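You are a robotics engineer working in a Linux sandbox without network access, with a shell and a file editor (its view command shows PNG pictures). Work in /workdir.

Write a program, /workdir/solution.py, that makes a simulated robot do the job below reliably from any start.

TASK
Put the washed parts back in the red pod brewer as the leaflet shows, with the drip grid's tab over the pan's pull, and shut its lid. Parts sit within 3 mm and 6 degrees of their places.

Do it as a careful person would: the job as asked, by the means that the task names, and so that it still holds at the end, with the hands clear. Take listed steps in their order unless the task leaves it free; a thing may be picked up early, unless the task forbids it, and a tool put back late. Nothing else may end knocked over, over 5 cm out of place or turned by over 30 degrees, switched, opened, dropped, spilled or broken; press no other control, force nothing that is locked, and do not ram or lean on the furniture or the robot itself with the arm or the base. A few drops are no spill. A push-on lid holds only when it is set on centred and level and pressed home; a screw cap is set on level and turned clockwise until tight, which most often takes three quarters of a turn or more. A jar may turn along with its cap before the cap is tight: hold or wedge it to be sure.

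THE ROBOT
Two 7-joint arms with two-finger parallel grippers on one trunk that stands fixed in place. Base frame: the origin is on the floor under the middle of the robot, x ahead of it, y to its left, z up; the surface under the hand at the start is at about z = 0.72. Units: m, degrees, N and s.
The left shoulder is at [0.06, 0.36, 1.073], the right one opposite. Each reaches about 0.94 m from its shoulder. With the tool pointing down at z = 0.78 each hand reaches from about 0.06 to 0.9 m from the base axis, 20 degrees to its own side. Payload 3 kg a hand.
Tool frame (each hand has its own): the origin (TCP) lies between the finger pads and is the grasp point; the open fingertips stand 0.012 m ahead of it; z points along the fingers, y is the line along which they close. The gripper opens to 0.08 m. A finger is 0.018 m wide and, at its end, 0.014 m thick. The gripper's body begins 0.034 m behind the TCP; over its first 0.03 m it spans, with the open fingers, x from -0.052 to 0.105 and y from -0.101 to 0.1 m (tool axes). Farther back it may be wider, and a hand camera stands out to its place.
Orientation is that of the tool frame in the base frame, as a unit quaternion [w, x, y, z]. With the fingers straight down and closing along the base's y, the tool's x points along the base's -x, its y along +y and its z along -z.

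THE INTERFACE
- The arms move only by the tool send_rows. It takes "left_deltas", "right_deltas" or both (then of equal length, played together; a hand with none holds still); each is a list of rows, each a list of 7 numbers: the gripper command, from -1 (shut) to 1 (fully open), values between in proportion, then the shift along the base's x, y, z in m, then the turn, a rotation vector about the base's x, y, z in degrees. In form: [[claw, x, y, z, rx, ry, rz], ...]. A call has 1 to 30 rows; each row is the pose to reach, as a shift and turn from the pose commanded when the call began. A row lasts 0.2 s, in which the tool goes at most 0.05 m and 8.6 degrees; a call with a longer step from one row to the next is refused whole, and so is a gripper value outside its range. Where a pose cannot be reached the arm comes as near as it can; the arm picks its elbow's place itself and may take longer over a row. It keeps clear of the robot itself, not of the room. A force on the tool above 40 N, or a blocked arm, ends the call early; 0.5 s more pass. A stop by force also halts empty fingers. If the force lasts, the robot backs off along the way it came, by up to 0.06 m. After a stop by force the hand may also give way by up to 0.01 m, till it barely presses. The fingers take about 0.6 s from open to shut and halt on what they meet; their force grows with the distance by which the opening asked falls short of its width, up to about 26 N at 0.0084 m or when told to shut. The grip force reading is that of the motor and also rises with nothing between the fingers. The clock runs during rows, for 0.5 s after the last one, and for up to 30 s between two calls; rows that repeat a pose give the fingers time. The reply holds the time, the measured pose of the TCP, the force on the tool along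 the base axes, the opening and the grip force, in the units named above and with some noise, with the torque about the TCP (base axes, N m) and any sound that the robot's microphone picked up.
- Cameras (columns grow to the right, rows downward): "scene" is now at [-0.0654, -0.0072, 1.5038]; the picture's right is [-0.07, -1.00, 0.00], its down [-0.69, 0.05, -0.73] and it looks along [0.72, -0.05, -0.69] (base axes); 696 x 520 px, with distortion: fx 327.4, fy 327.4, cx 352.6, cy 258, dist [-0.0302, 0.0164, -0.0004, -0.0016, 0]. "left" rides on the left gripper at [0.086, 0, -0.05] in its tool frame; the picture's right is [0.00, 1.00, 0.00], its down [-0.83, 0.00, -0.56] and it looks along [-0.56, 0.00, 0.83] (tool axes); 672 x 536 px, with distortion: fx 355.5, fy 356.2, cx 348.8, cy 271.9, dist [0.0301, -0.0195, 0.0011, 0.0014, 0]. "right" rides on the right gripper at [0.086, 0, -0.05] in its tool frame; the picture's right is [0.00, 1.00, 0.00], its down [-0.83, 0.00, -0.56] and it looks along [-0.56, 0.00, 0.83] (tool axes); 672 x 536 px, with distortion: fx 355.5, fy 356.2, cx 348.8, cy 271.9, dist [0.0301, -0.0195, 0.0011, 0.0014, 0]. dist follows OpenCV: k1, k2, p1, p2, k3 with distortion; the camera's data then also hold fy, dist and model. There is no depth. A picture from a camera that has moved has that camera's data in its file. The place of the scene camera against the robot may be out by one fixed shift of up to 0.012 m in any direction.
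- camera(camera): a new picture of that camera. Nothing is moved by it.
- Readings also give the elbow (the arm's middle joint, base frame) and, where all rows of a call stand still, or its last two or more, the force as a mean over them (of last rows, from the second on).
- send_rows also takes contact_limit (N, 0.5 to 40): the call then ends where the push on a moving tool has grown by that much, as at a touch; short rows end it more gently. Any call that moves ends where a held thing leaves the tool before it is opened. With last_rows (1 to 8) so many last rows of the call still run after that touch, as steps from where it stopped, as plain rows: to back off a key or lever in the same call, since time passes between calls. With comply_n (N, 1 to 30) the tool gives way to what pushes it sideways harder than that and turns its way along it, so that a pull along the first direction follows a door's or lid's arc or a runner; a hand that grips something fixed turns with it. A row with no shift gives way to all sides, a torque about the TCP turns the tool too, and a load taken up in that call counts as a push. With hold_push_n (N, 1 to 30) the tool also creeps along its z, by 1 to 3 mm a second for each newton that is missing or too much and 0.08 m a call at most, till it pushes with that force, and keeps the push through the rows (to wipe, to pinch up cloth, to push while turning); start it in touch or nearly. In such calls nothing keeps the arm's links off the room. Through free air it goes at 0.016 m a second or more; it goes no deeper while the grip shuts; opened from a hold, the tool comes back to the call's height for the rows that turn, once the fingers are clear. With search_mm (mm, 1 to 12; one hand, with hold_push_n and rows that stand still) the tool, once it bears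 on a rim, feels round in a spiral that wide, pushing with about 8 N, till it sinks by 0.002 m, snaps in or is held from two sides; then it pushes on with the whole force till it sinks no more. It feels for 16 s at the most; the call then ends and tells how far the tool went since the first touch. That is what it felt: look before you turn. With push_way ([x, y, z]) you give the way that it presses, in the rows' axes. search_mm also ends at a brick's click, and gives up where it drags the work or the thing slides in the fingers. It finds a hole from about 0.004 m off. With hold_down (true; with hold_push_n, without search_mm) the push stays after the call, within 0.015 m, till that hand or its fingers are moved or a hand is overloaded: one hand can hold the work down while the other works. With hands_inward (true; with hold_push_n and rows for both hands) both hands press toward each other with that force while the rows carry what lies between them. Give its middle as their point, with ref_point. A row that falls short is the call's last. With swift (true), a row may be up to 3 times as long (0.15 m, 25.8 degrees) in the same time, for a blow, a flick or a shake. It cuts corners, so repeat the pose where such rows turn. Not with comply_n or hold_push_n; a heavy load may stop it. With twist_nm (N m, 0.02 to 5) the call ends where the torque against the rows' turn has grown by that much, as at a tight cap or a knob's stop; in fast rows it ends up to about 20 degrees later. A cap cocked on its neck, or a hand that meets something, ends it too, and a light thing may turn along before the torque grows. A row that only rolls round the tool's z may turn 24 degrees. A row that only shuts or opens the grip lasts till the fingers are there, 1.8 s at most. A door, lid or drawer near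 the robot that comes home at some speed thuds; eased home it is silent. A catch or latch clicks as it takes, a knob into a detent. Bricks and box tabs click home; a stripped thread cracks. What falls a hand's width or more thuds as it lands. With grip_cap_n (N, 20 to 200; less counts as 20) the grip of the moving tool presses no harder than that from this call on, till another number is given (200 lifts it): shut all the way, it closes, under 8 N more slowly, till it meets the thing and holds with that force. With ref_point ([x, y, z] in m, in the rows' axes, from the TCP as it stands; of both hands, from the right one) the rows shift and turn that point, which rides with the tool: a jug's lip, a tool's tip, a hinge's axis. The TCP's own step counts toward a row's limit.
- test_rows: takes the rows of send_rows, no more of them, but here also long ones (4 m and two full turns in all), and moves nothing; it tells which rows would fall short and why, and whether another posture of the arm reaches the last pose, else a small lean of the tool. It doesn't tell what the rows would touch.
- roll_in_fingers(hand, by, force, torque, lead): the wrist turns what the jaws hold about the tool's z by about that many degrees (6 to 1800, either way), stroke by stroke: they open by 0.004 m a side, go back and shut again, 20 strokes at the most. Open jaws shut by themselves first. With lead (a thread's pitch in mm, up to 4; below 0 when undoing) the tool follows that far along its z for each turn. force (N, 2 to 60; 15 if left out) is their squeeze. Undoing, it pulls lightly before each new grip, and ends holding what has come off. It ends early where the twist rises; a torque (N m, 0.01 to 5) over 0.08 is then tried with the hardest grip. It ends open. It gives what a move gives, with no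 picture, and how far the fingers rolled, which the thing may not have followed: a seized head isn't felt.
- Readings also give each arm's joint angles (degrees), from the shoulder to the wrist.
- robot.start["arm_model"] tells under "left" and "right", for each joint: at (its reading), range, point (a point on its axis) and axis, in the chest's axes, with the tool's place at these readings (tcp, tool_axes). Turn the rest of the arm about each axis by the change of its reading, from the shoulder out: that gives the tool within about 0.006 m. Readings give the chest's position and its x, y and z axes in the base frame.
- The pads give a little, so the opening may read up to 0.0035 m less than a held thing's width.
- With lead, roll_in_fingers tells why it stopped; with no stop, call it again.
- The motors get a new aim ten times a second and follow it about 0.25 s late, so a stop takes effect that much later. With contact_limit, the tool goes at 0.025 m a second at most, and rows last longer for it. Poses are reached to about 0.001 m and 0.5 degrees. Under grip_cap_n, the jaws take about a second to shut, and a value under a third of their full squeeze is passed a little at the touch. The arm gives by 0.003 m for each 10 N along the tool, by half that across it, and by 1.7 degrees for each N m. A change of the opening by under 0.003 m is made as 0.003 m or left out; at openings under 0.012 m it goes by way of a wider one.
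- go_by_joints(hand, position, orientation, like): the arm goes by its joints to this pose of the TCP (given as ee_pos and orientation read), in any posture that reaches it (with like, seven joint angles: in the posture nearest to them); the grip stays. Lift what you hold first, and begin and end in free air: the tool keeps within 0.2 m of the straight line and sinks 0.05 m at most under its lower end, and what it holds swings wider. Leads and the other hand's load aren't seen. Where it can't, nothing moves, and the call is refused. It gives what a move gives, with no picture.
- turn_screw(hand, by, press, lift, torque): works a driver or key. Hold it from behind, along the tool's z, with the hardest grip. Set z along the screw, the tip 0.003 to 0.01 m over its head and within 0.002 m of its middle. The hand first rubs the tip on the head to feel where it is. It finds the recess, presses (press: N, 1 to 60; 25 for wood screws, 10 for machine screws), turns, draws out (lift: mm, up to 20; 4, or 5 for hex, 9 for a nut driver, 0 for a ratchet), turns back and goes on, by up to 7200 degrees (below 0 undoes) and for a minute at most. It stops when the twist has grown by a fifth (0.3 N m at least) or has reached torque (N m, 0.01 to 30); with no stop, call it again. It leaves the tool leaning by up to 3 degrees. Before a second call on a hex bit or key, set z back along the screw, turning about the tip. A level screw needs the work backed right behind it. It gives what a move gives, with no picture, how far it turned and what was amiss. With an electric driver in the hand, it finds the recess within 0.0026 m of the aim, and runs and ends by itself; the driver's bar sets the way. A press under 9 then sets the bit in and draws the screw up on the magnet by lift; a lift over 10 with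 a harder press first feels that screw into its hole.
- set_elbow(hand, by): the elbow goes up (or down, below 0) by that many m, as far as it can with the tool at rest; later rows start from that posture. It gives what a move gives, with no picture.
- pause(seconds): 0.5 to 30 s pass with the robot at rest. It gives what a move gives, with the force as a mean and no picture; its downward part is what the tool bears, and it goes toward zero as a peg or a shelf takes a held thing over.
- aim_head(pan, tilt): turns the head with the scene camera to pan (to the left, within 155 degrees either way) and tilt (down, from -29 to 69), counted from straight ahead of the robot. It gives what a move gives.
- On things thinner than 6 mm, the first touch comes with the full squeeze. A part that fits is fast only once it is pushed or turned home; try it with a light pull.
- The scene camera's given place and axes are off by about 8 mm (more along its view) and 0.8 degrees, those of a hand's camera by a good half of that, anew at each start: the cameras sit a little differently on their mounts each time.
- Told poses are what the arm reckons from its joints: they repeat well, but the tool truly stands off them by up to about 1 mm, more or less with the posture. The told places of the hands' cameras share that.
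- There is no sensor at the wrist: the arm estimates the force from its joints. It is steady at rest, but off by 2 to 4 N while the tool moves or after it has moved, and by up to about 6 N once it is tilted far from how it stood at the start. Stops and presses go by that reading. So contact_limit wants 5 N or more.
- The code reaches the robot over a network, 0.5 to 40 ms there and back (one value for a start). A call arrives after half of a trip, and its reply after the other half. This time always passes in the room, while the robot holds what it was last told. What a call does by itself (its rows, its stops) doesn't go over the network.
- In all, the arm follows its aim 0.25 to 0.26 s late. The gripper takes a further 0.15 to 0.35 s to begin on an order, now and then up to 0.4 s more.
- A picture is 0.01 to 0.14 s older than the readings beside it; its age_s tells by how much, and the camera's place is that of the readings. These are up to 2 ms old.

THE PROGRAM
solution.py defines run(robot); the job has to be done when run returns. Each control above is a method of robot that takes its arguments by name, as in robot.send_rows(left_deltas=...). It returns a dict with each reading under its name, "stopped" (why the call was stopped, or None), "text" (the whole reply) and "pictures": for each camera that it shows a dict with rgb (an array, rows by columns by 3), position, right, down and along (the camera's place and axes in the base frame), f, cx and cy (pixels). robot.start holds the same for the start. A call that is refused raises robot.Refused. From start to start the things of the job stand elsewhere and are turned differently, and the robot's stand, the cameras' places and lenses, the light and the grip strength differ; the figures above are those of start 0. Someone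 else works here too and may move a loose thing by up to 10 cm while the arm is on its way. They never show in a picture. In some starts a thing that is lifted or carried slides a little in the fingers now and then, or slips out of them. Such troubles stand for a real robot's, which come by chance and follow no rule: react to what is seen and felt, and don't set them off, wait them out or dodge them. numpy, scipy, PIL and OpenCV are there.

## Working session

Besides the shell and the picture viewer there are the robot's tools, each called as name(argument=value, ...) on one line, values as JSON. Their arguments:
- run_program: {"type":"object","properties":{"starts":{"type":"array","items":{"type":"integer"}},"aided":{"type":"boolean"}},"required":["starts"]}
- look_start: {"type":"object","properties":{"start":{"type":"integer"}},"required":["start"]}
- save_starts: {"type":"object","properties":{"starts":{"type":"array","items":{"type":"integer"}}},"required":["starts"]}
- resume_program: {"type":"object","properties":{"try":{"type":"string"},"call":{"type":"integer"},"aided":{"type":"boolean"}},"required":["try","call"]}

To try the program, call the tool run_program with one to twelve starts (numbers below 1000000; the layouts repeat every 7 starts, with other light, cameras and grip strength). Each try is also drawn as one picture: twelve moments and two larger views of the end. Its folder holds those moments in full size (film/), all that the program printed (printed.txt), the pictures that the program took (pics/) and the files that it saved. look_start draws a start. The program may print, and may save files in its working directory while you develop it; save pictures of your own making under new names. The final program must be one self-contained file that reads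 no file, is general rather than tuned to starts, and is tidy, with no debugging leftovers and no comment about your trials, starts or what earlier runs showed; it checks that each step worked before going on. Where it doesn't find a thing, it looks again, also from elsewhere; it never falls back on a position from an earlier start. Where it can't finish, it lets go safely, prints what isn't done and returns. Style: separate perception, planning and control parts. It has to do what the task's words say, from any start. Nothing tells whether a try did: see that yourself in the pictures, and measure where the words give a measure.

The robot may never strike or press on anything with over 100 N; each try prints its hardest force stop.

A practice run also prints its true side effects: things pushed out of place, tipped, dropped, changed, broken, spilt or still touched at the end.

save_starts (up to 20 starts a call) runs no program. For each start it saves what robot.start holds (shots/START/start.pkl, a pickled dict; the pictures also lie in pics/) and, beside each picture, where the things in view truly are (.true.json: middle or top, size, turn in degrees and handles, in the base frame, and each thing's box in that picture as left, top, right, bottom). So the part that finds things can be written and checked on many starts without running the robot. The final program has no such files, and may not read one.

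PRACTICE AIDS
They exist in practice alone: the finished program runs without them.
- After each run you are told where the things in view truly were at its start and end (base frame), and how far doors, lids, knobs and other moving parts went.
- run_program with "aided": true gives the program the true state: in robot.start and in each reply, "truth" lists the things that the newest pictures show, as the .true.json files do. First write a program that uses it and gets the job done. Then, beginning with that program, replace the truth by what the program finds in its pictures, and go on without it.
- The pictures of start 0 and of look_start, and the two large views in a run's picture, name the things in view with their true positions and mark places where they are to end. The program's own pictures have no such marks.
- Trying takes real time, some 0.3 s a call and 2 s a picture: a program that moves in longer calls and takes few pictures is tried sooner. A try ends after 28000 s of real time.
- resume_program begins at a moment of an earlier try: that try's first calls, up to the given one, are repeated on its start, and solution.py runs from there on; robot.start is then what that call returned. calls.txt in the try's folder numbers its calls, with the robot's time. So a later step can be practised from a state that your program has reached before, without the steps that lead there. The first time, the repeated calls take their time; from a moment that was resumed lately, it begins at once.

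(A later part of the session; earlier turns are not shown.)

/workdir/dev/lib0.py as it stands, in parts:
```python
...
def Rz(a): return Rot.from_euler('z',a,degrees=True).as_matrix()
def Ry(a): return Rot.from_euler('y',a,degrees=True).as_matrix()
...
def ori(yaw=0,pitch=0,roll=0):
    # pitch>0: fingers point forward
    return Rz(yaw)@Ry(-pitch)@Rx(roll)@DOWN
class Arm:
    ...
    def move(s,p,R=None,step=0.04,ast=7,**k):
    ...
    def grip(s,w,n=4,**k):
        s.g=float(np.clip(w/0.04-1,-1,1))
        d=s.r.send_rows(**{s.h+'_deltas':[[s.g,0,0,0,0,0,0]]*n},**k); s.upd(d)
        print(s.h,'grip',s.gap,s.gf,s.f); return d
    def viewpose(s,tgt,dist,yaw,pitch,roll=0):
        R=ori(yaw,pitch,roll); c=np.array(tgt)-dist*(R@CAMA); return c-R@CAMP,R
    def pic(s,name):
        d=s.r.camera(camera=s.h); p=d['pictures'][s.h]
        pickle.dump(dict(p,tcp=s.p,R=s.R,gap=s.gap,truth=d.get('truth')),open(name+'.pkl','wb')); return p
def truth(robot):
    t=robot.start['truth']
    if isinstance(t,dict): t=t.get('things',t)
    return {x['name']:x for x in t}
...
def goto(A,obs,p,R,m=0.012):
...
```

```bash
cd /workdir; ls runs/004_start2/*.pkl | xargs -n1 basename | tr '\n' ' '; grep -n -E "skip|nopath" runs/004_start2/printed.txt | tr '\n' ' '; cat > dev/mont.py <<'E'
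import sys,pickle,cv2,numpy as np
def load(f): return pickle.load(open(f,'rb'))
def gam(im,g=0.6): return (255*(im/255.)**g).astype(np.uint8)
def mont(ims,cols,out):
    h=max(i.shape[0] for i in ims);w=max(i.shape[1] for i in ims)
    rows=(len(ims)+cols-1)//cols
    W=np.zeros((rows*h,cols*w,3),np.uint8)
    for k,i in enumerate(ims): W[k//cols*h:k//cols*h+i.shape[0],k%cols*w:k%cols*w+i.shape[1]]=i
    cv2.imwrite(out,W[...,::-1])
if __name__=='__main__':
    d=sys.argv[1]; cols=int(sys.argv[2]); half=int(sys.argv[3]); sc=float(sys.argv[4]); g=float(sys.argv[5])
    ims=[]
    for n in sys.argv[6:]:
        try: im=load(f'{d}/{n}.pkl')['rgb']
        except FileNotFoundError: continue
        im=im[max(0,272-half):272+half,max(0,349-half):349+half][::-1,::-1]
        im=cv2.resize(gam(im,g),None,fx=sc,fy=sc,interpolation=cv2.INTER_CUBIC); cv2.putText(im,n,(3,14),0,.5,(255,0,0),1); ims.append(im)
    mont(ims,cols,'/workdir/dev/m.png')
E
python3 dev/mont.py runs/004_start2 3 170 1.6 0.55 left_pan{0,1,2,3,4,5}
```

```text
left_base2.pkl left_brew0.pkl left_brew1.pkl left_brew2.pkl left_brew3.pkl left_grid1.pkl left_grid2.pkl left_grid3.pkl left_head0.pkl left_head1.pkl left_head2.pkl left_hold1.pkl left_pan1.pkl left_pan2.pkl left_pan3.pkl left_pan4.pkl left_pan5.pkl right_brew0.pkl right_brew1.pkl right_brew2.pkl right_brew3.pkl right_brew4.pkl right_filt0.pkl right_filt1.pkl right_filt2.pkl right_tank0.pkl right_tank1.pkl right_tank2.pkl right_tank3.pkl 2:skip 0.0 8:skip 0.0 12:skip 0.008201518558651227 13:skip 0.0 15:skip 0.0 16:skip 0.0 23:skip 0.0 24:skip 0.0 33:skip 0.0 42:skip 0.0 43:skip 0.0 44:skip 0.008429430718460654 45:skip 0.001993618991858001 46:skip 0.0 56:skip 0.0 57:skip 0.0 58:skip 0.0 59:skip 0.0 60:skip 0.0 
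```

View /workdir/dev/m.png

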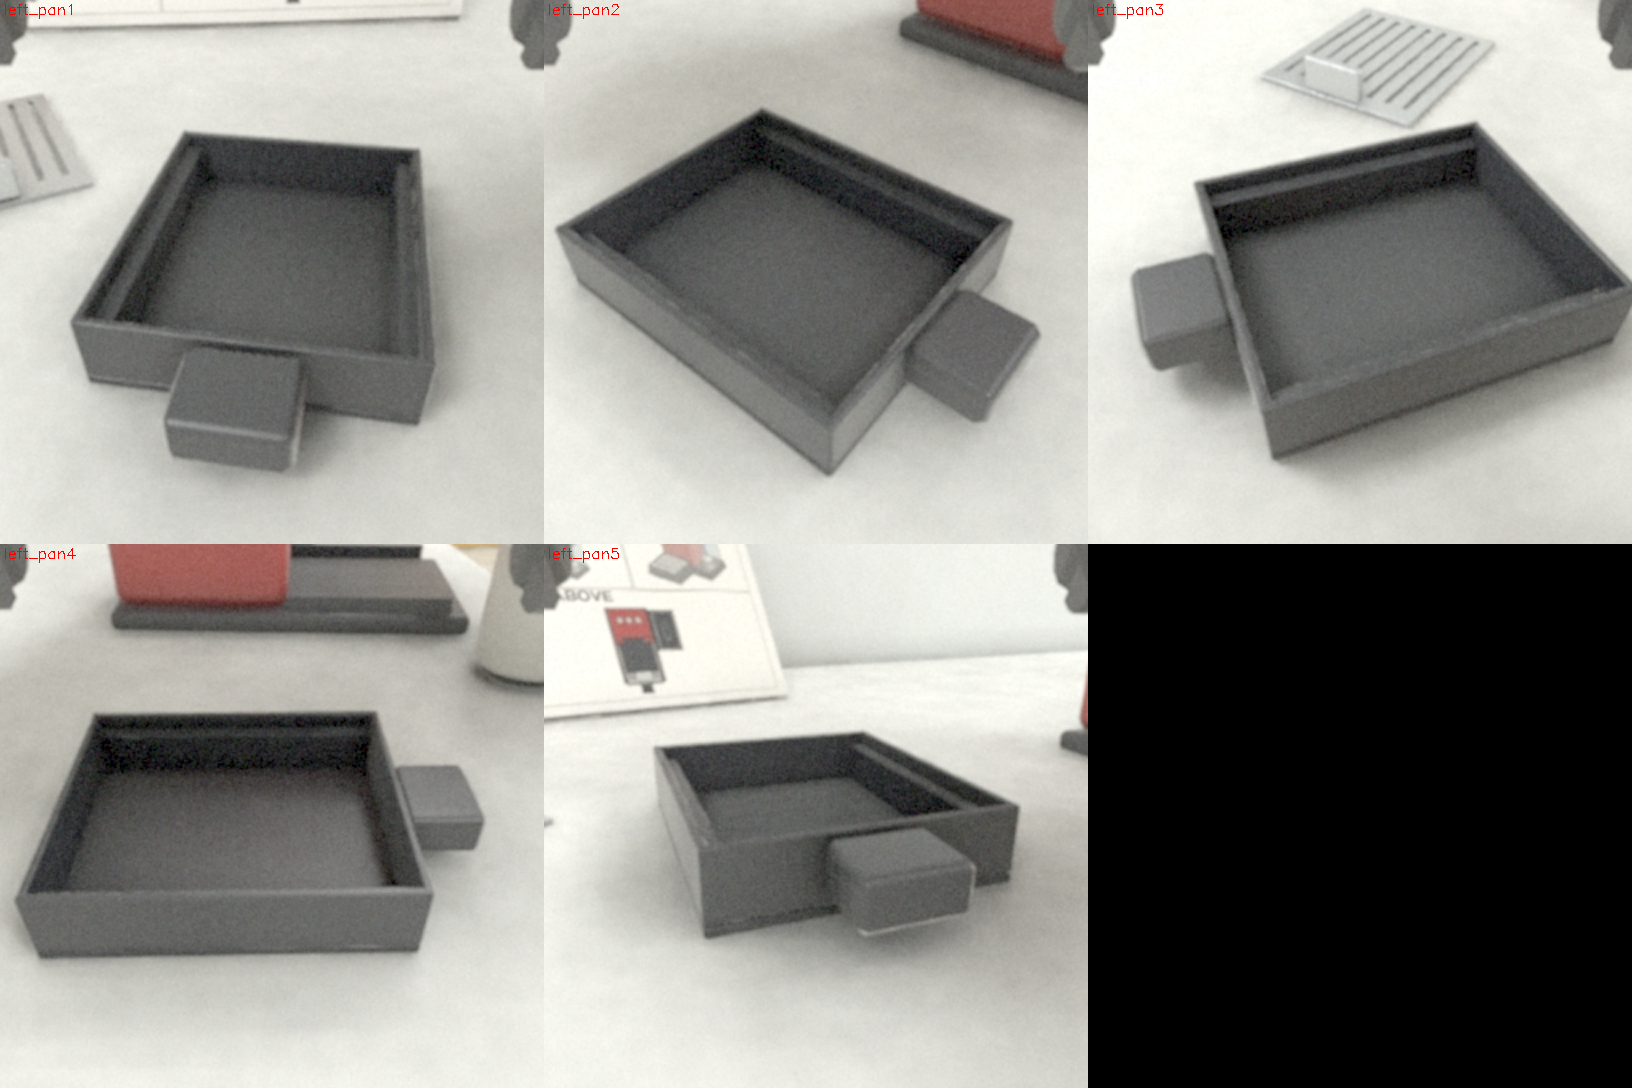

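```bash
cd /workdir; python3 dev/mont.py runs/004_start2 3 150 1.7 0.9 left_grid{1,2,3} left_hold1 right_filt{0,1}; cp dev/m.png dev/m1.png;  python3 dev/mont.py runs/004_start2 3 240 1.15 0.6 left_brew{1,2,3} right_brew{1,2,4}
```

```text
(no output)
```

View /workdir/dev/m1.png

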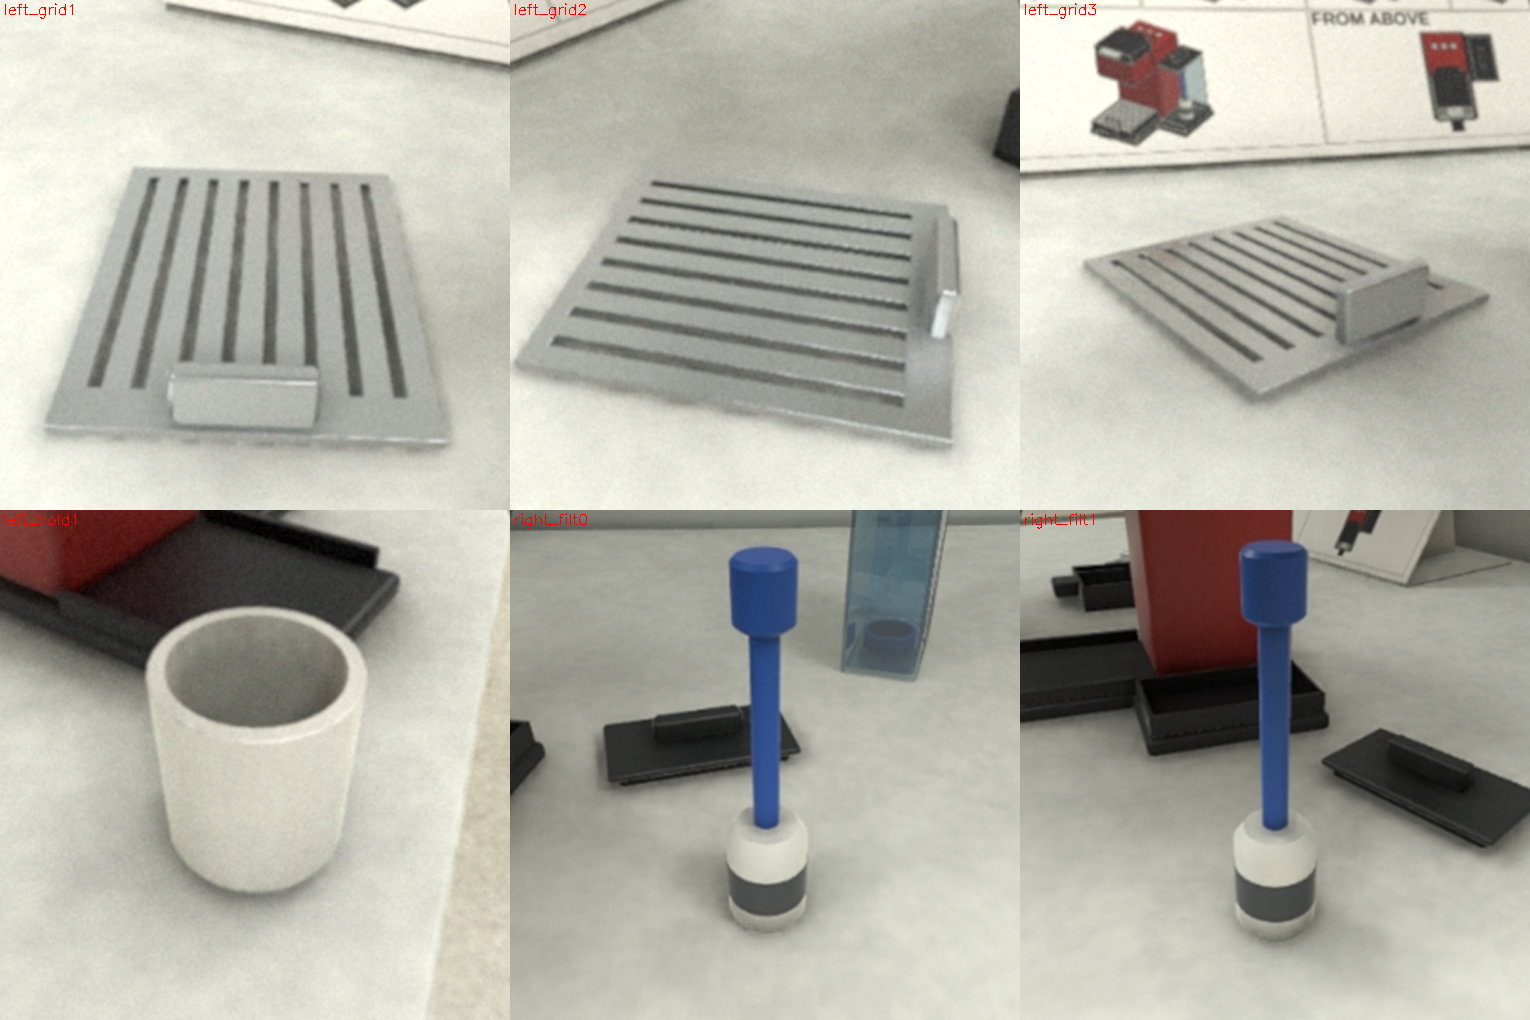

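View /workdir/dev/m.png

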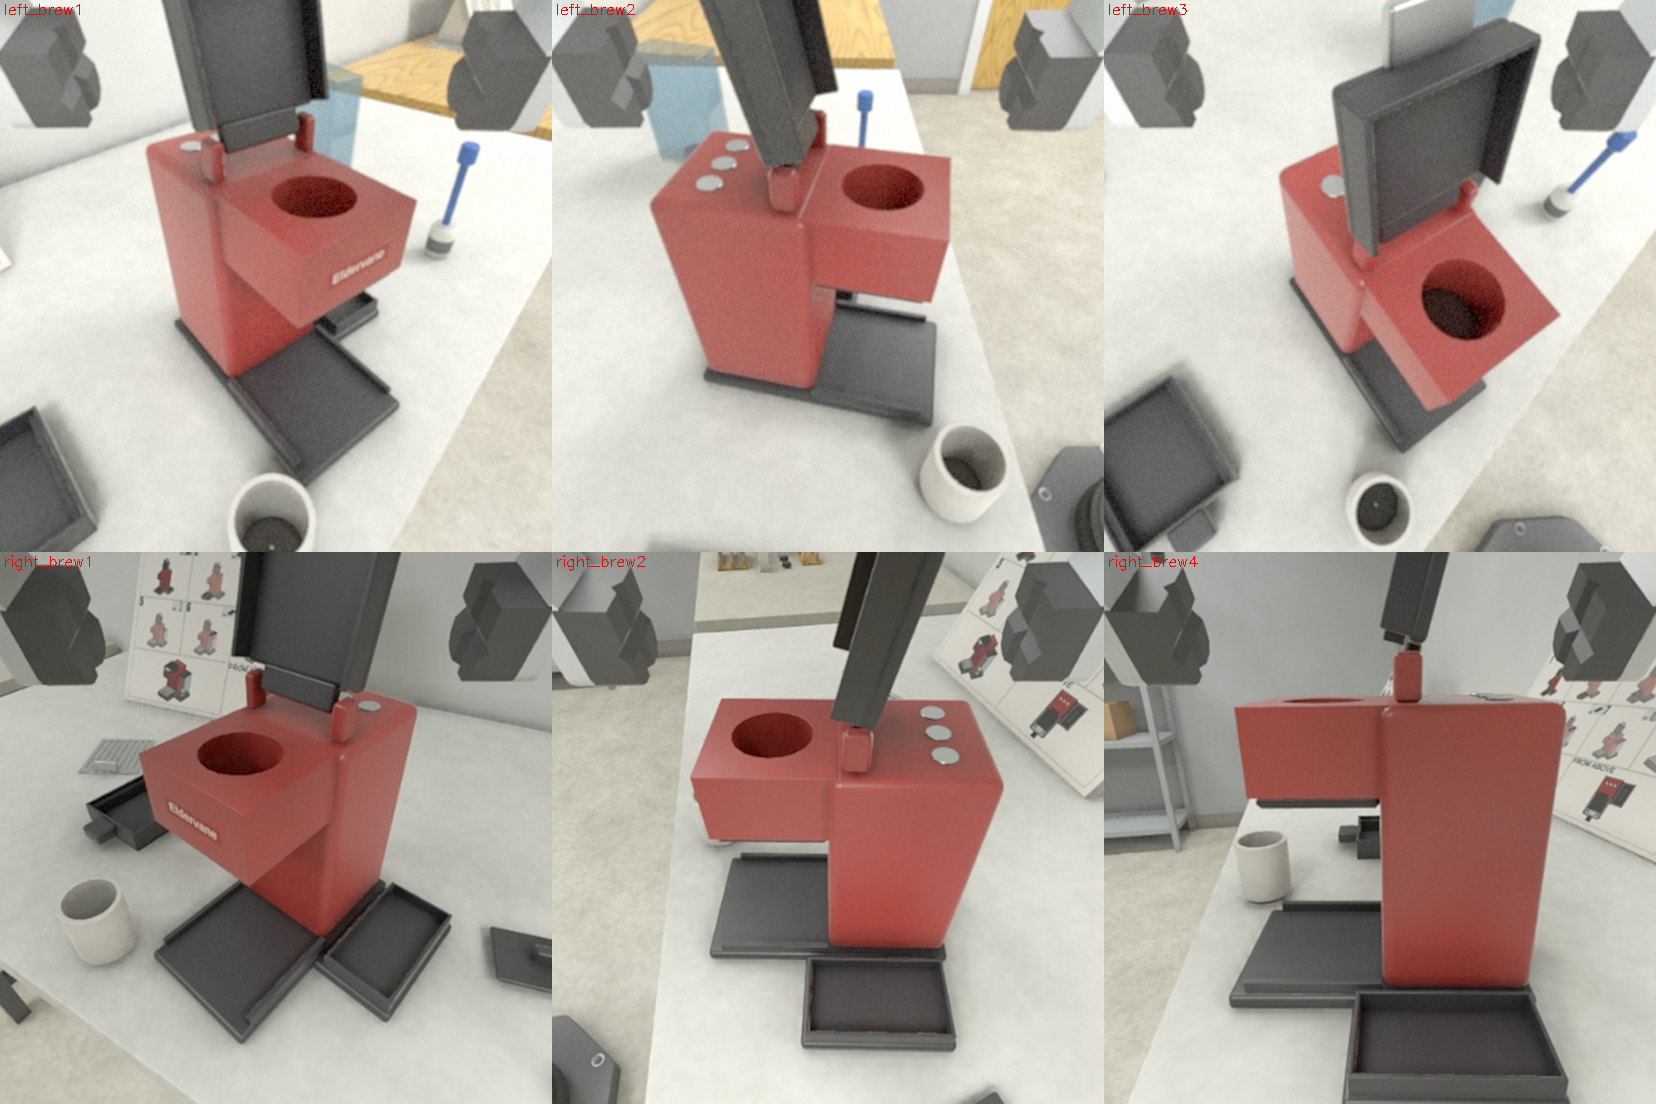

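```bash
cd /workdir; python3 dev/mont.py runs/004_start2 3 200 1.35 0.8 right_tank{0,1,2,3} left_head2 left_base2
```

```text
(no output)
```

View /workdir/dev/m.png

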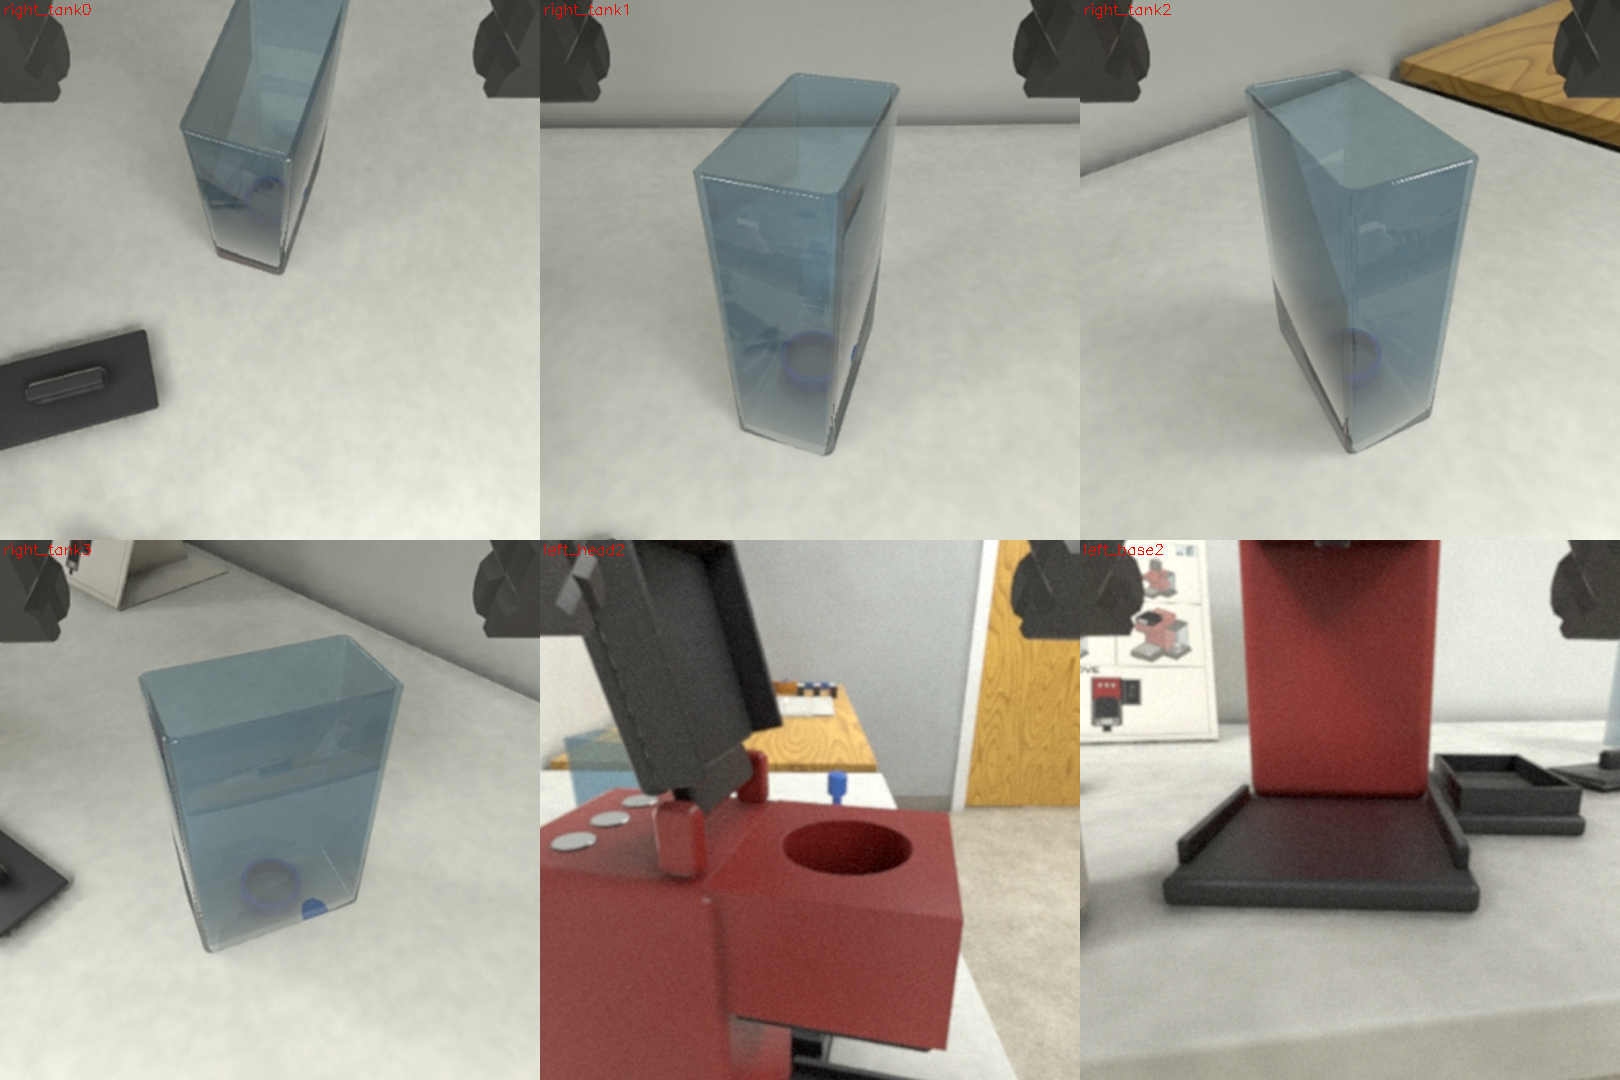

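```bash
cd /workdir; cat >> dev/lib0.py <<'E'
def bframe(T):
    t=T['red pod brewer']; A=Rz(t['yaw']+90); return np.array([*t['centre'][:2],.72])+A@[0,.0355,0],A
def obstacles(T):
    o=[]
    for n,t in T.items():
        if 'size' in t and n not in('red pod brewer','pod brewer leaflet'): o.append((np.array(t['centre']),Rz(t['yaw']),np.array(t['size'])/2))
    b,A=bframe(T)
    for lo,hi in [((-.105,-.057,0),(.105,.057,.02)),((-.02,-.129,0),(.1,0,.026)),((-.078,-.05,.14),(.102,.05,.2)),((0,-.05,0),(.102,.05,.2)),((-.005,-.046,.2),(.06,.046,.335))]:
        lo,hi=np.array(lo),np.array(hi); o.append((b+A@(lo+hi)/2,A,(hi-lo)/2))
    o.append((np.array([1.04,.346,.85]),Ry(30),np.array([.02,.23,.17])))
    o.append((np.array([.8,0,.62]),np.eye(3),np.array([1,1,.1])))
    return o
E
cat > dev/e3.py <<'E'
def run(robot):
    T=truth(robot); obs=obstacles(T)
    L=Arm(robot,'left');Q=Arm(robot,'right')
    def survey(A,name,t,views):
        for i,(dist,yaw,pit) in enumerate(views):
            p,R=A.viewpose(t,dist,yaw,pit)
            if goto(A,obs,p,R): A.pic(f'{A.h}_{name}{i}')
    def other(n):
        p=Q.pic(n); p.update(tcp=Q.p,R=Q.R,otcp=L.p,oR=L.R,ogap=L.gap); pickle.dump(p,open(n+'.pkl','wb'))
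    L.move([.45,.12,1.1],ori(0))
    p,R=Q.viewpose([.45,.12,1.17],.33,90,56); Q.move(p,R); other('hand0')
    L.move([.45,.12,1.1],ori(90)); other('hand1')
    L.move([.45,.12,1.13],ori(-90)); other('hand2')
    L.move([.45,.0,1.17],ori(-90)); other('hand3'); L.grip(0.0); other('hand4')
    L.move([.45,.0,1.17],ori(0)); other('hand5')
    L.move([.45,.2,1.1],ori(0))
    for w in (0,.01,.02,.031,.04,.05,.06,.08):
        L.grip(w,6); L.pic(f'left_fing{int(w*1000)}')
    Q.move([.45,-.4,1.1],ori())
    c=lambda n:np.array(T[n]['centre'])
    b,A=bframe(T); B=lambda *x:b+A@np.array(x); y0=T['red pod brewer']['yaw']+90
    survey(L,'pan',c('black drip pan'),[(.2,0,-30),(.19,0,15),(.19,-60,10),(.19,60,10),(.2,-100,10),(.2,-30,30)])
    survey(L,'grid',c('drip grid'),[(.19,0,-5),(.19,-30,10),(.2,-70,5),(.2,-90,-25),(.2,-10,30)])
    survey(L,'hold',c('pod holder'),[(.2,-90,-25),(.19,-70,10),(.2,0,15),(.2,-40,5)])
    survey(L,'brew',B(0,0,.11),[(.33,y0,0),(.33,y0-40,15),(.33,y0-80,10),(.38,y0,-20)])
    survey(L,'base',B(-.07,0,.02),[(.22,y0,15),(.22,y0-40,20),(.22,y0,40)])
    survey(L,'head',B(-.03,0,.2),[(.22,y0,10),(.22,y0-50,15),(.3,y0-90,35),(.26,y0,-15)])
    survey(L,'lid',B(.03,0,.28),[(.25,y0,40),(.25,y0-90,45),(.25,y0-110,20)])
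    goto(L,obs,np.array([.45,.4,1.1]),ori())
    survey(Q,'tank',c('slim water tank'),[(.27,0,-34),(.25,0,15),(.25,-45,15),(.27,50,10),(.27,95,10),(.27,95,-34)])
    survey(Q,'filt',c('water filter'),[(.22,0,20),(.22,60,25),(.22,0,-25)])
    survey(Q,'cover',c('tank cover'),[(.24,90,-34),(.22,90,0),(.28,20,-10),(.24,-10,10),(.24,110,10)])
    survey(Q,'brew',B(0,-.03,.11),[(.33,y0,0),(.33,y0+40,15),(.33,y0+90,10),(.38,y0,-20),(.3,y0+90,30)])
    survey(Q,'seat',B(.04,-.094,.02),[(.27,y0+90,-20),(.22,y0+90,5),(.25,y0+40,10),(.28,y0+10,10)])
    survey(Q,'base',B(-.07,0,.02),[(.22,y0,15),(.22,y0+30,20)])
E
cat dev/lib0.py dev/e3.py > solution.py
```

```text
(no output)
```

run_program(starts=[0,1], aided=true)

```text
start 0: the program ran to its end; ended at 178 s after 130 calls; force stops 0; side effects: none; picture: runs/005_start0/film.png
truly, at the start (base frame, m): red pod brewer middle [0.713, -0.042, 0.833], turned -75.0 degrees; pod holder middle [0.706, 0.12, 0.752], turned -86.0 degrees; slim water tank middle [0.731, -0.411, 0.8], turned -80.0 degrees; water filter middle [0.627, -0.216, 0.793], turned -94.0 degrees; tank cover middle [0.784, -0.245, 0.733], turned 18.0 degrees; black drip pan middle [0.634, 0.218, 0.733], turned -91.0 degrees; drip grid middle [0.854, 0.172, 0.73], turned -89.0 degrees; red pod brewer lid middle [0.733, 0.0, 0.992], turned to 105.0 degrees (shut 0.0, open 105.0)
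truly, at the end (base frame, m): red pod brewer middle [0.713, -0.042, 0.833], turned -75.0 degrees; pod holder middle [0.706, 0.12, 0.752], turned -86.0 degrees; slim water tank middle [0.731, -0.411, 0.8], turned -80.0 degrees; water filter middle [0.627, -0.216, 0.793], turned -94.0 degrees; tank cover middle [0.784, -0.245, 0.733], turned 18.0 degrees; black drip pan middle [0.634, 0.218, 0.733], turned -91.0 degrees; drip grid middle [0.854, 0.172, 0.73], turned -89.0 degrees; red pod brewer lid middle [0.733, 0.0, 0.992], turned to 105.0 degrees (shut 0.0, open 105.0)
truly, parts that move: red pod brewer lid turns from 0 (shut) to 105 (open) degrees: 105 at the start, 105 to 105 on the way, 105 at the end
.2]
right move t=139.9 -> [ 0.6476 -0.2154  0.9288] err 1.1mm 0.4deg f [-2.  -1.8 -1.7] gap 0.08 stop None J [-10.3, 36.7, 28.3, 89.4, -9.7, 82.1, 20.3]
skip 0.0
right move t=143.2 -> [ 0.7845 -0.2825  0.8645] err 0.7mm 0.5deg f [-1.3 -1.  -1.1] gap 0.08 stop None J [-20.6, 52.8, 36.9, 79.5, -34.2, 58.9, -67.2]
right move t=146.2 -> [ 0.7467 -0.2586  0.9234] err 1.0mm 0.5deg f [-1.2 -2.2 -0.5] gap 0.08 stop None J [-10.8, 44.1, 27.4, 78.0, -21.1, 73.1, -0.1]
right move t=147.9 -> [ 0.7115 -0.2316  0.8712] err 1.0mm 0.3deg f [-1.1  0.7 -0.4] gap 0.08 stop None J [-7.1, 32.8, 19.5, 107.9, -25.3, 33.6, 38.7]
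right move t=148.9 -> [ 0.7114 -0.2325  0.9489] err 1.4mm 0.2deg f [-0.5 -0.8 -0.3] gap 0.08 stop None J [-10.8, 25.3, 24.3, 107.6, -21.3, 41.2, 35.4]
right move t=153.0 -> [ 0.8094 -0.3144  0.9501] err 0.3mm 0.2deg f [-1.4  0.3 -0.9] gap 0.08 stop None J [-25.1, 55.7, 44.9, 64.6, -26.9, 74.0, -96.5]
right move t=153.9 -> [ 0.81   -0.3147  0.8715] err 1.1mm 0.3deg f [-0.5 -0.2 -0.2] gap 0.08 stop None J [-24.0, 60.6, 41.6, 66.8, -28.8, 66.7, -96.3]
right move t=157.2 -> [ 0.6139 -0.0623  1.0529] err 1.3mm 0.4deg f [-1.8 -0.5 -1.2] gap 0.08 stop None J [-7.1, 18.5, 39.6, 101.7, -13.1, 64.2, 21.9]
right move t=159.2 -> [ 0.6239 -0.163   1.0187] err 0.9mm 0.7deg f [-0.5  0.   0. ] gap 0.08 stop None J [-29.8, 9.9, 48.5, 121.9, 2.6, 40.2, -39.6]
right move t=161.4 -> [ 0.7472 -0.1688  1.0321] err 0.3mm 0.2deg f [-1.6  0.2 -1.1] gap 0.08 stop None J [-18.7, 40.2, 44.8, 78.3, -18.0, 71.1, -80.6]
right move t=164.6 -> [ 0.6904 -0.0628  1.1088] err 23.8mm 13.4deg f [-1.5 -0.7 -0.7] gap 0.08 stop None J [17.7, 54.9, 23.3, 27.5, -16.0, 115.6, 1.3]
right move t=168.6 -> [ 0.7561 -0.2009  0.9597] err 0.9mm 0.3deg f [-0.8 -0.6 -0.7] gap 0.08 stop None J [-21.9, 45.7, 38.9, 80.5, 3.4, 64.8, -97.9]
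skip 0.0
right move t=170.1 -> [ 0.7785 -0.1354  0.8687] err 1.2mm 0.4deg f [-1.4  1.3  0. ] gap 0.08 stop None J [-0.2, 53.1, 24.3, 71.9, -16.6, 58.5, -81.5]
skip 0.0043697373722307
skip 0.00021921358646466438
right move t=172.6 -> [ 0.78   -0.1369  1.0489] err 2.4mm 0.2deg f [-2.3 -0.5 -0.3] gap 0.08 stop None J [0.4, 44.3, 26.4, 60.1, -13.2, 78.5, -82.7]
right move t=175.8 -> [ 0.5675 -0.0438  1.0498] err 0.6mm 0.4deg f [-0.2 -0.4  0.2] gap 0.08 stop None J [10.3, 3.6, 22.5, 122.1, -8.7, 40.3, 23.6]
right move t=177.5 -> [ 0.568  -0.0443  0.8579] err 0.4mm 0.3deg f [-0.2 -1.4 -0.5] gap 0.08 stop None J [17.6, 24.2, 12.7, 125.6, -29.0, 18.3, 40.0]
skip 0.011814112140147161

start 1: the program ran to its end; ended at 160 s after 126 calls; force stops 0; side effects: none; picture: runs/005_start1/film.png
truly, at the start (base frame, m): red pod brewer middle [0.728, -0.026, 0.833], turned -96.0 degrees; pod holder middle [0.601, 0.131, 0.752], turned -106.0 degrees; slim water tank middle [0.862, -0.385, 0.8], turned -93.0 degrees; water filter middle [0.625, -0.242, 0.793], turned -53.0 degrees; tank cover middle [0.739, -0.252, 0.733], turned 19.0 degrees; black drip pan middle [0.672, 0.265, 0.733], turned -47.0 degrees; drip grid middle [0.841, 0.191, 0.73], turned -114.0 degrees; red pod brewer lid middle [0.762, 0.007, 0.992], turned to 105.0 degrees (shut 0.0, open 105.0)
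truly, at the end (base frame, m): red pod brewer middle [0.728, -0.026, 0.833], turned -96.0 degrees; pod holder middle [0.601, 0.131, 0.752], turned -106.0 degrees; slim water tank middle [0.862, -0.385, 0.8], turned -93.0 degrees; water filter middle [0.625, -0.242, 0.793], turned -53.0 degrees; tank cover middle [0.739, -0.252, 0.733], turned 19.0 degrees; black drip pan middle [0.672, 0.265, 0.733], turned -47.0 degrees; drip grid middle [0.841, 0.191, 0.73], turned -114.0 degrees; red pod brewer lid middle [0.762, 0.007, 0.992], turned to 105.0 degrees (shut 0.0, open 105.0)
truly, parts that move: red pod brewer lid turns from 0 (shut) to 105 (open) degrees: 105 at the start, 105 to 105 on the way, 105 at the end
38] err 0.4mm 0.4deg f [-0.1  0.2 -1.3] gap 0.0801 stop None J [15.5, 4.7, -4.9, 148.9, -26.4, 7.2, 36.8]
right move t=129.2 -> [ 0.5801 -0.3203  0.8968] err 0.5mm 0.5deg f [0.2 1.5 0.5] gap 0.0801 stop None J [-32.6, 11.4, 35.2, 139.1, 40.3, 23.4, -95.3]
right move t=132.1 -> [ 0.6462 -0.2417  0.9286] err 0.4mm 0.3deg f [ 0.6 -1.   3.7] gap 0.0801 stop None J [-0.5, 33.0, 12.9, 91.2, -2.1, 81.3, 12.9]
skip 0.0
right move t=135.5 -> [ 0.739  -0.2895  0.8652] err 0.5mm 0.4deg f [-0.3 -0.9  1.9] gap 0.0801 stop None J [-14.4, 40.5, 23.9, 94.6, -20.5, 49.6, -72.2]
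right move t=138.2 -> [ 0.7024 -0.2657  0.9234] err 0.8mm 0.5deg f [-0.5 -2.2  1.1] gap 0.0801 stop None J [-1.6, 32.4, 12.5, 93.7, -9.7, 64.4, -5.4]
skip 0.006526138615393429
skip 0.0075440722319851244
right move t=139.3 -> [ 0.7027 -0.2661  0.9995] err 0.7mm 0.2deg f [-1.4 -1.8 -0.9] gap 0.0801 stop None J [-1.7, 27.6, 13.0, 89.6, -8.3, 73.3, -6.6]
right move t=141.2 -> [ 0.6292 -0.0111  1.0531] err 1.1mm 0.2deg f [ 1.5 -1.8 -0.4] gap 0.0801 stop None J [15.5, 22.9, 19.2, 91.2, -8.0, 67.3, 42.5]
right move t=141.9 -> [ 0.6298 -0.0088  1.0523] err 1.5mm 0.2deg f [ 0.8 -1.4  0.9] gap 0.0801 stop None J [15.5, 23.3, 19.2, 90.9, -8.0, 67.2, 42.4]
right move t=144.0 -> [ 0.6003 -0.1073  1.0197] err 0.9mm 0.5deg f [0.4 0.9 0.9] gap 0.0801 stop None J [2.8, 5.5, 22.1, 125.0, 0.3, 34.7, -9.7]
right move t=146.1 -> [ 0.7145 -0.157   1.0328] err 0.8mm 0.6deg f [-0.5  0.6  0.1] gap 0.0801 stop None J [-4.8, 26.0, 23.9, 92.0, -1.5, 60.5, -67.1]
right move t=149.3 -> [ 0.701  -0.0464  1.1022] err 35.1mm 19.7deg f [ 1.1 -0.6  1.2] gap 0.0801 stop None J [20.7, 57.8, 12.7, 22.4, -3.2, 113.1, 14.8]
right move t=152.5 -> [ 0.7111 -0.1905  0.9599] err 0.4mm 0.3deg f [1.1 2.3 2.4] gap 0.0801 stop None J [-17.9, 28.8, 30.7, 104.4, 21.2, 44.3, -89.6]
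skip 0.0
right move t=154.0 -> [ 0.7561 -0.1373  0.8682] err 0.5mm 0.4deg f [-0.1  0.2  0.7] gap 0.0801 stop None J [6.5, 45.6, 13.4, 82.5, -6.1, 51.2, -64.3]
skip 0.00436973737223077
skip 0.0002192135864646158
right move t=155.7 -> [ 0.7557 -0.1373  1.0496] err 0.6mm 0.1deg f [-0.6  0.2 -0.4] gap 0.0801 stop None J [5.7, 34.8, 15.3, 73.4, -4.2, 70.9, -64.2]
right move t=158.8 -> [0.592  0.0243 1.0505] err 0.6mm 0.3deg f [0.9 1.  0.7] gap 0.0801 stop None J [32.4, 14.5, 6.0, 105.7, -15.7, 50.1, 53.1]
right move t=160.4 -> [0.5918 0.0237 0.8567] err 0.9mm 0.3deg f [ 0.9 -0.9 -1.4] gap 0.0801 stop None J [34.6, 31.3, 1.9, 111.1, -23.7, 28.6, 61.9]
skip 0.011814112140147126
```

```bash
cd /workdir; cat > dev/hand.py <<'E'
import sys; sys.path.insert(0,'/workdir/dev')
from mont import *
def proj(p,P):
    A=np.array([p['right'],p['down'],p['along']]);X=(P-p['position'])@A.T
    K=np.array([[p['f'],0,p['cx']],[0,p['fy'],p['cy']],[0,0,1]])
    return cv2.projectPoints(X,np.zeros(3),np.zeros(3),K,np.array(p['dist']))[0][:,0]
ims=[]
for n,ax in (('hand0',0),('hand2',1),('hand4',1)):
    p=load(f'runs/005_start0/{n}.pkl'); im=cv2.resize(p['rgb'],None,fx=2,fy=2,interpolation=cv2.INTER_CUBIC)
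    def T(a,z):
        v=np.zeros(3);v[ax]=a;v[2]=z;return p['otcp']+p['oR']@v
    lab=[]
    for a in np.arange(-.12,.121,.02):
        for z in np.arange(-.22,.021,.02):
            u=proj(p,T(a,z)[None])[0]*2+.5; cv2.circle(im,tuple(np.round(u).astype(int)),2 if abs(a)>1e-6 and abs(z)>1e-6 else 3,(255,0,0) if abs(a)>1e-6 and abs(z)>1e-6 else (0,160,0),-1)
    ims.append(im[::-1,::-1][150:950,330:970] if n!='hand4' else im[::-1,::-1][150:950,330:970])
mont(ims,3,'dev/m.png')
E
python3 dev/hand.py
```

```text
(no output)
```

View /workdir/dev/m.png

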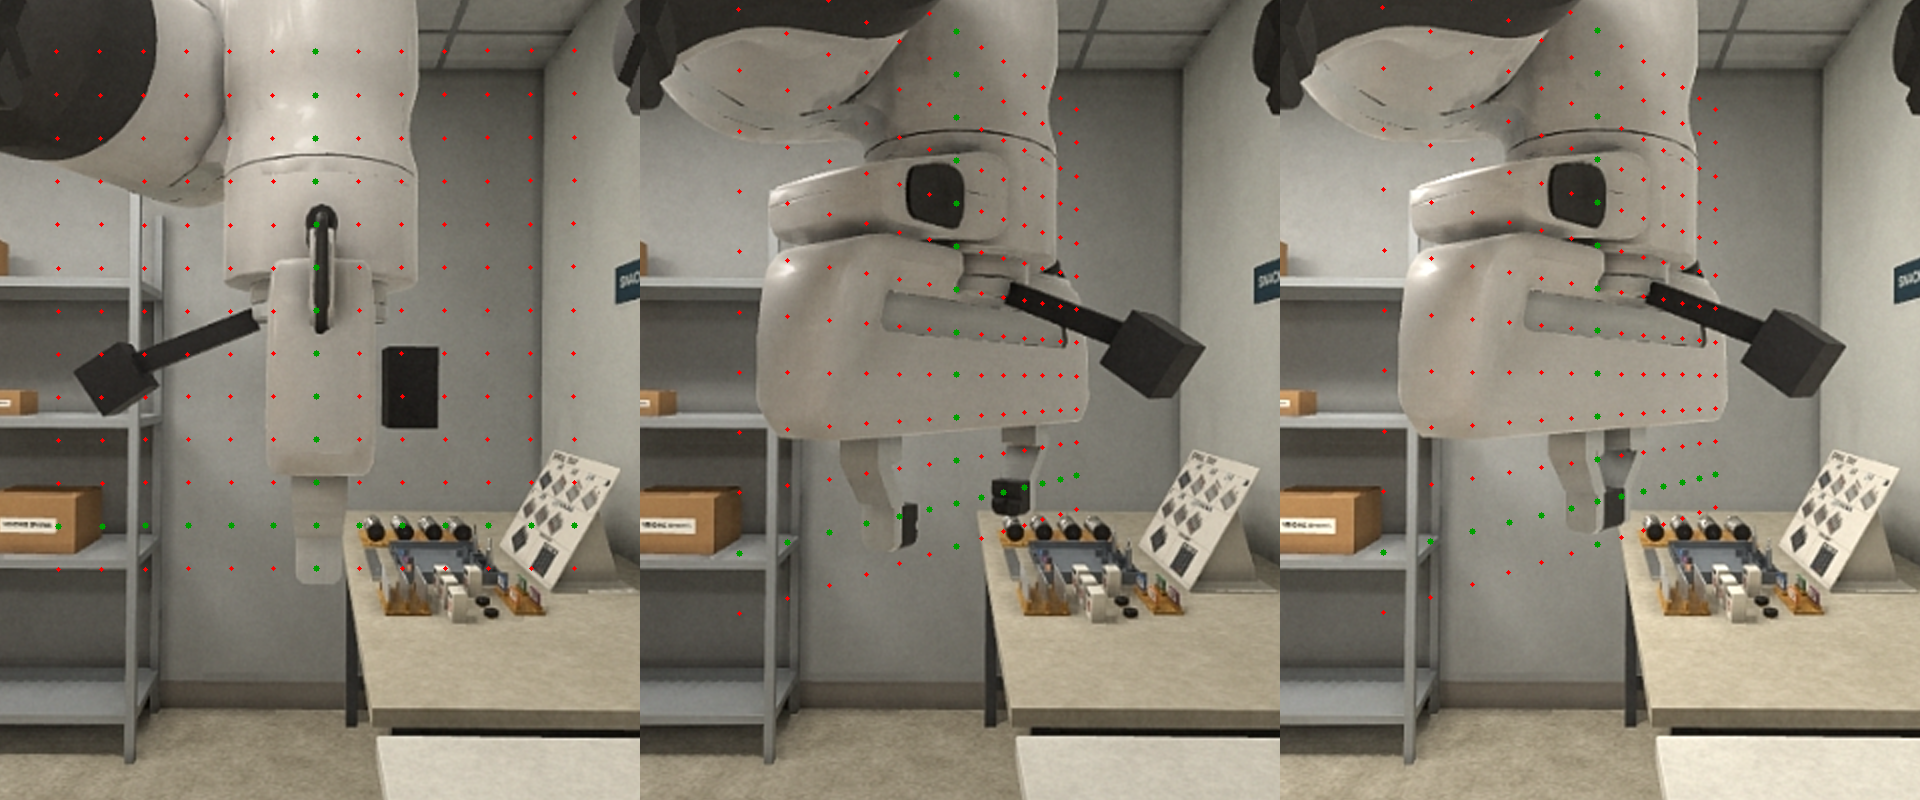

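```bash
cd /workdir; head -12 runs/005_start0/printed.txt | cut -c1-200; sed -i "s/(('hand0',0),('hand2',1),('hand4',1))/(('hand1',1),)/; s/mont(ims,3,'dev\/m.png')/mont(ims,1,'dev\/m1.png')/" dev/hand.py; python3 dev/hand.py; ls runs/005_start0/*.pkl | xargs -n1 basename | sed 's/.pkl//' | tr '\n' ' ';  python3 dev/mont.py runs/005_start0 3 200 1.3 0.6 right_tank{0,5} right_cover{1,3} right_seat1 left_lid2
```

```text
left move t=1.8 -> [0.4497 0.1204 1.0994] err 0.8mm 0.2deg f [-0.4  1.3  0.5] gap 0.08 stop None J [18.6, -17.3, 12.1, 132.7, 3.8, 64.2, 28.5]
right move t=5.4 -> [ 0.4495 -0.1208  1.2117] err 0.6mm 0.2deg f [-0.4 -2.6 -2.1] gap 0.08 stop None J [38.5, -30.6, -19.5, 139.0, 50.7, 59.0, -93.7]
left move t=8.6 -> [0.4502 0.1192 1.1011] err 1.4mm 0.4deg f [-1.9  1.7 -0.3] gap 0.08 stop None J [6.7, -18.3, 23.0, 132.3, 8.1, 64.6, 115.3]
left move t=11.1 -> [0.4502 0.121  1.1096] err 20.4mm 127.0deg f [0.2 0.9 0.2] gap 0.08 stop None J [-79.4, -98.8, 52.4, 123.5, 75.6, 126.0, 118.6]
left move t=11.8 -> [0.4508 0.1216 1.1104] err 135.4mm 126.6deg f [-0.5  0.5 -0.2] gap 0.08 stop None J [-79.5, -98.7, 52.4, 123.5, 75.5, 126.0, 118.8]
left grip 0.0 19.8 [-0.1 -0.1 -1.8]
left move t=18.5 -> [4.4990e-01 1.0000e-04 1.1694e+00] err 0.6mm 0.3deg f [-0.8  1.2  0.7] gap 0.0 stop None J [-64.4, -67.5, 64.2, 105.2, 60.2, 106.7, 0.5]
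left move t=20.2 -> [0.4493 0.2007 1.101 ] err 1.4mm 0.4deg f [0.1 0.3 0.1] gap 0.0 stop None J [-63.6, -70.5, 60.1, 133.1, 55.4, 96.6, -24.3]
left grip 0.0 20.6 [0.3 0.1 1.3]
left grip 0.01 0.0 [-0.7  0.4  1. ]
left grip 0.02 0.1 [-0.7  0.4  1.1]
left grip 0.031 0.1 [-0.7  0.3  1. ]
hand0 hand1 hand2 hand3 hand4 hand5 left_base0 left_base2 left_brew0 left_brew1 left_brew2 left_brew3 left_fing0 left_fing10 left_fing20 left_fing31 left_fing40 left_fing50 left_fing60 left_fing80 left_grid0 left_grid1 left_grid2 left_grid4 left_head0 left_head1 left_head2 left_head3 left_hold1 left_lid0 left_lid1 left_lid2 left_pan0 left_pan1 left_pan2 left_pan3 left_pan4 left_pan5 right_base0 right_brew0 right_brew1 right_brew2 right_brew3 right_brew4 right_cover1 right_cover2 right_cover3 right_cover4 right_filt0 right_filt1 right_filt2 right_seat1 right_tank0 right_tank1 right_tank2 right_tank3 right_tank4 right_tank5 
```

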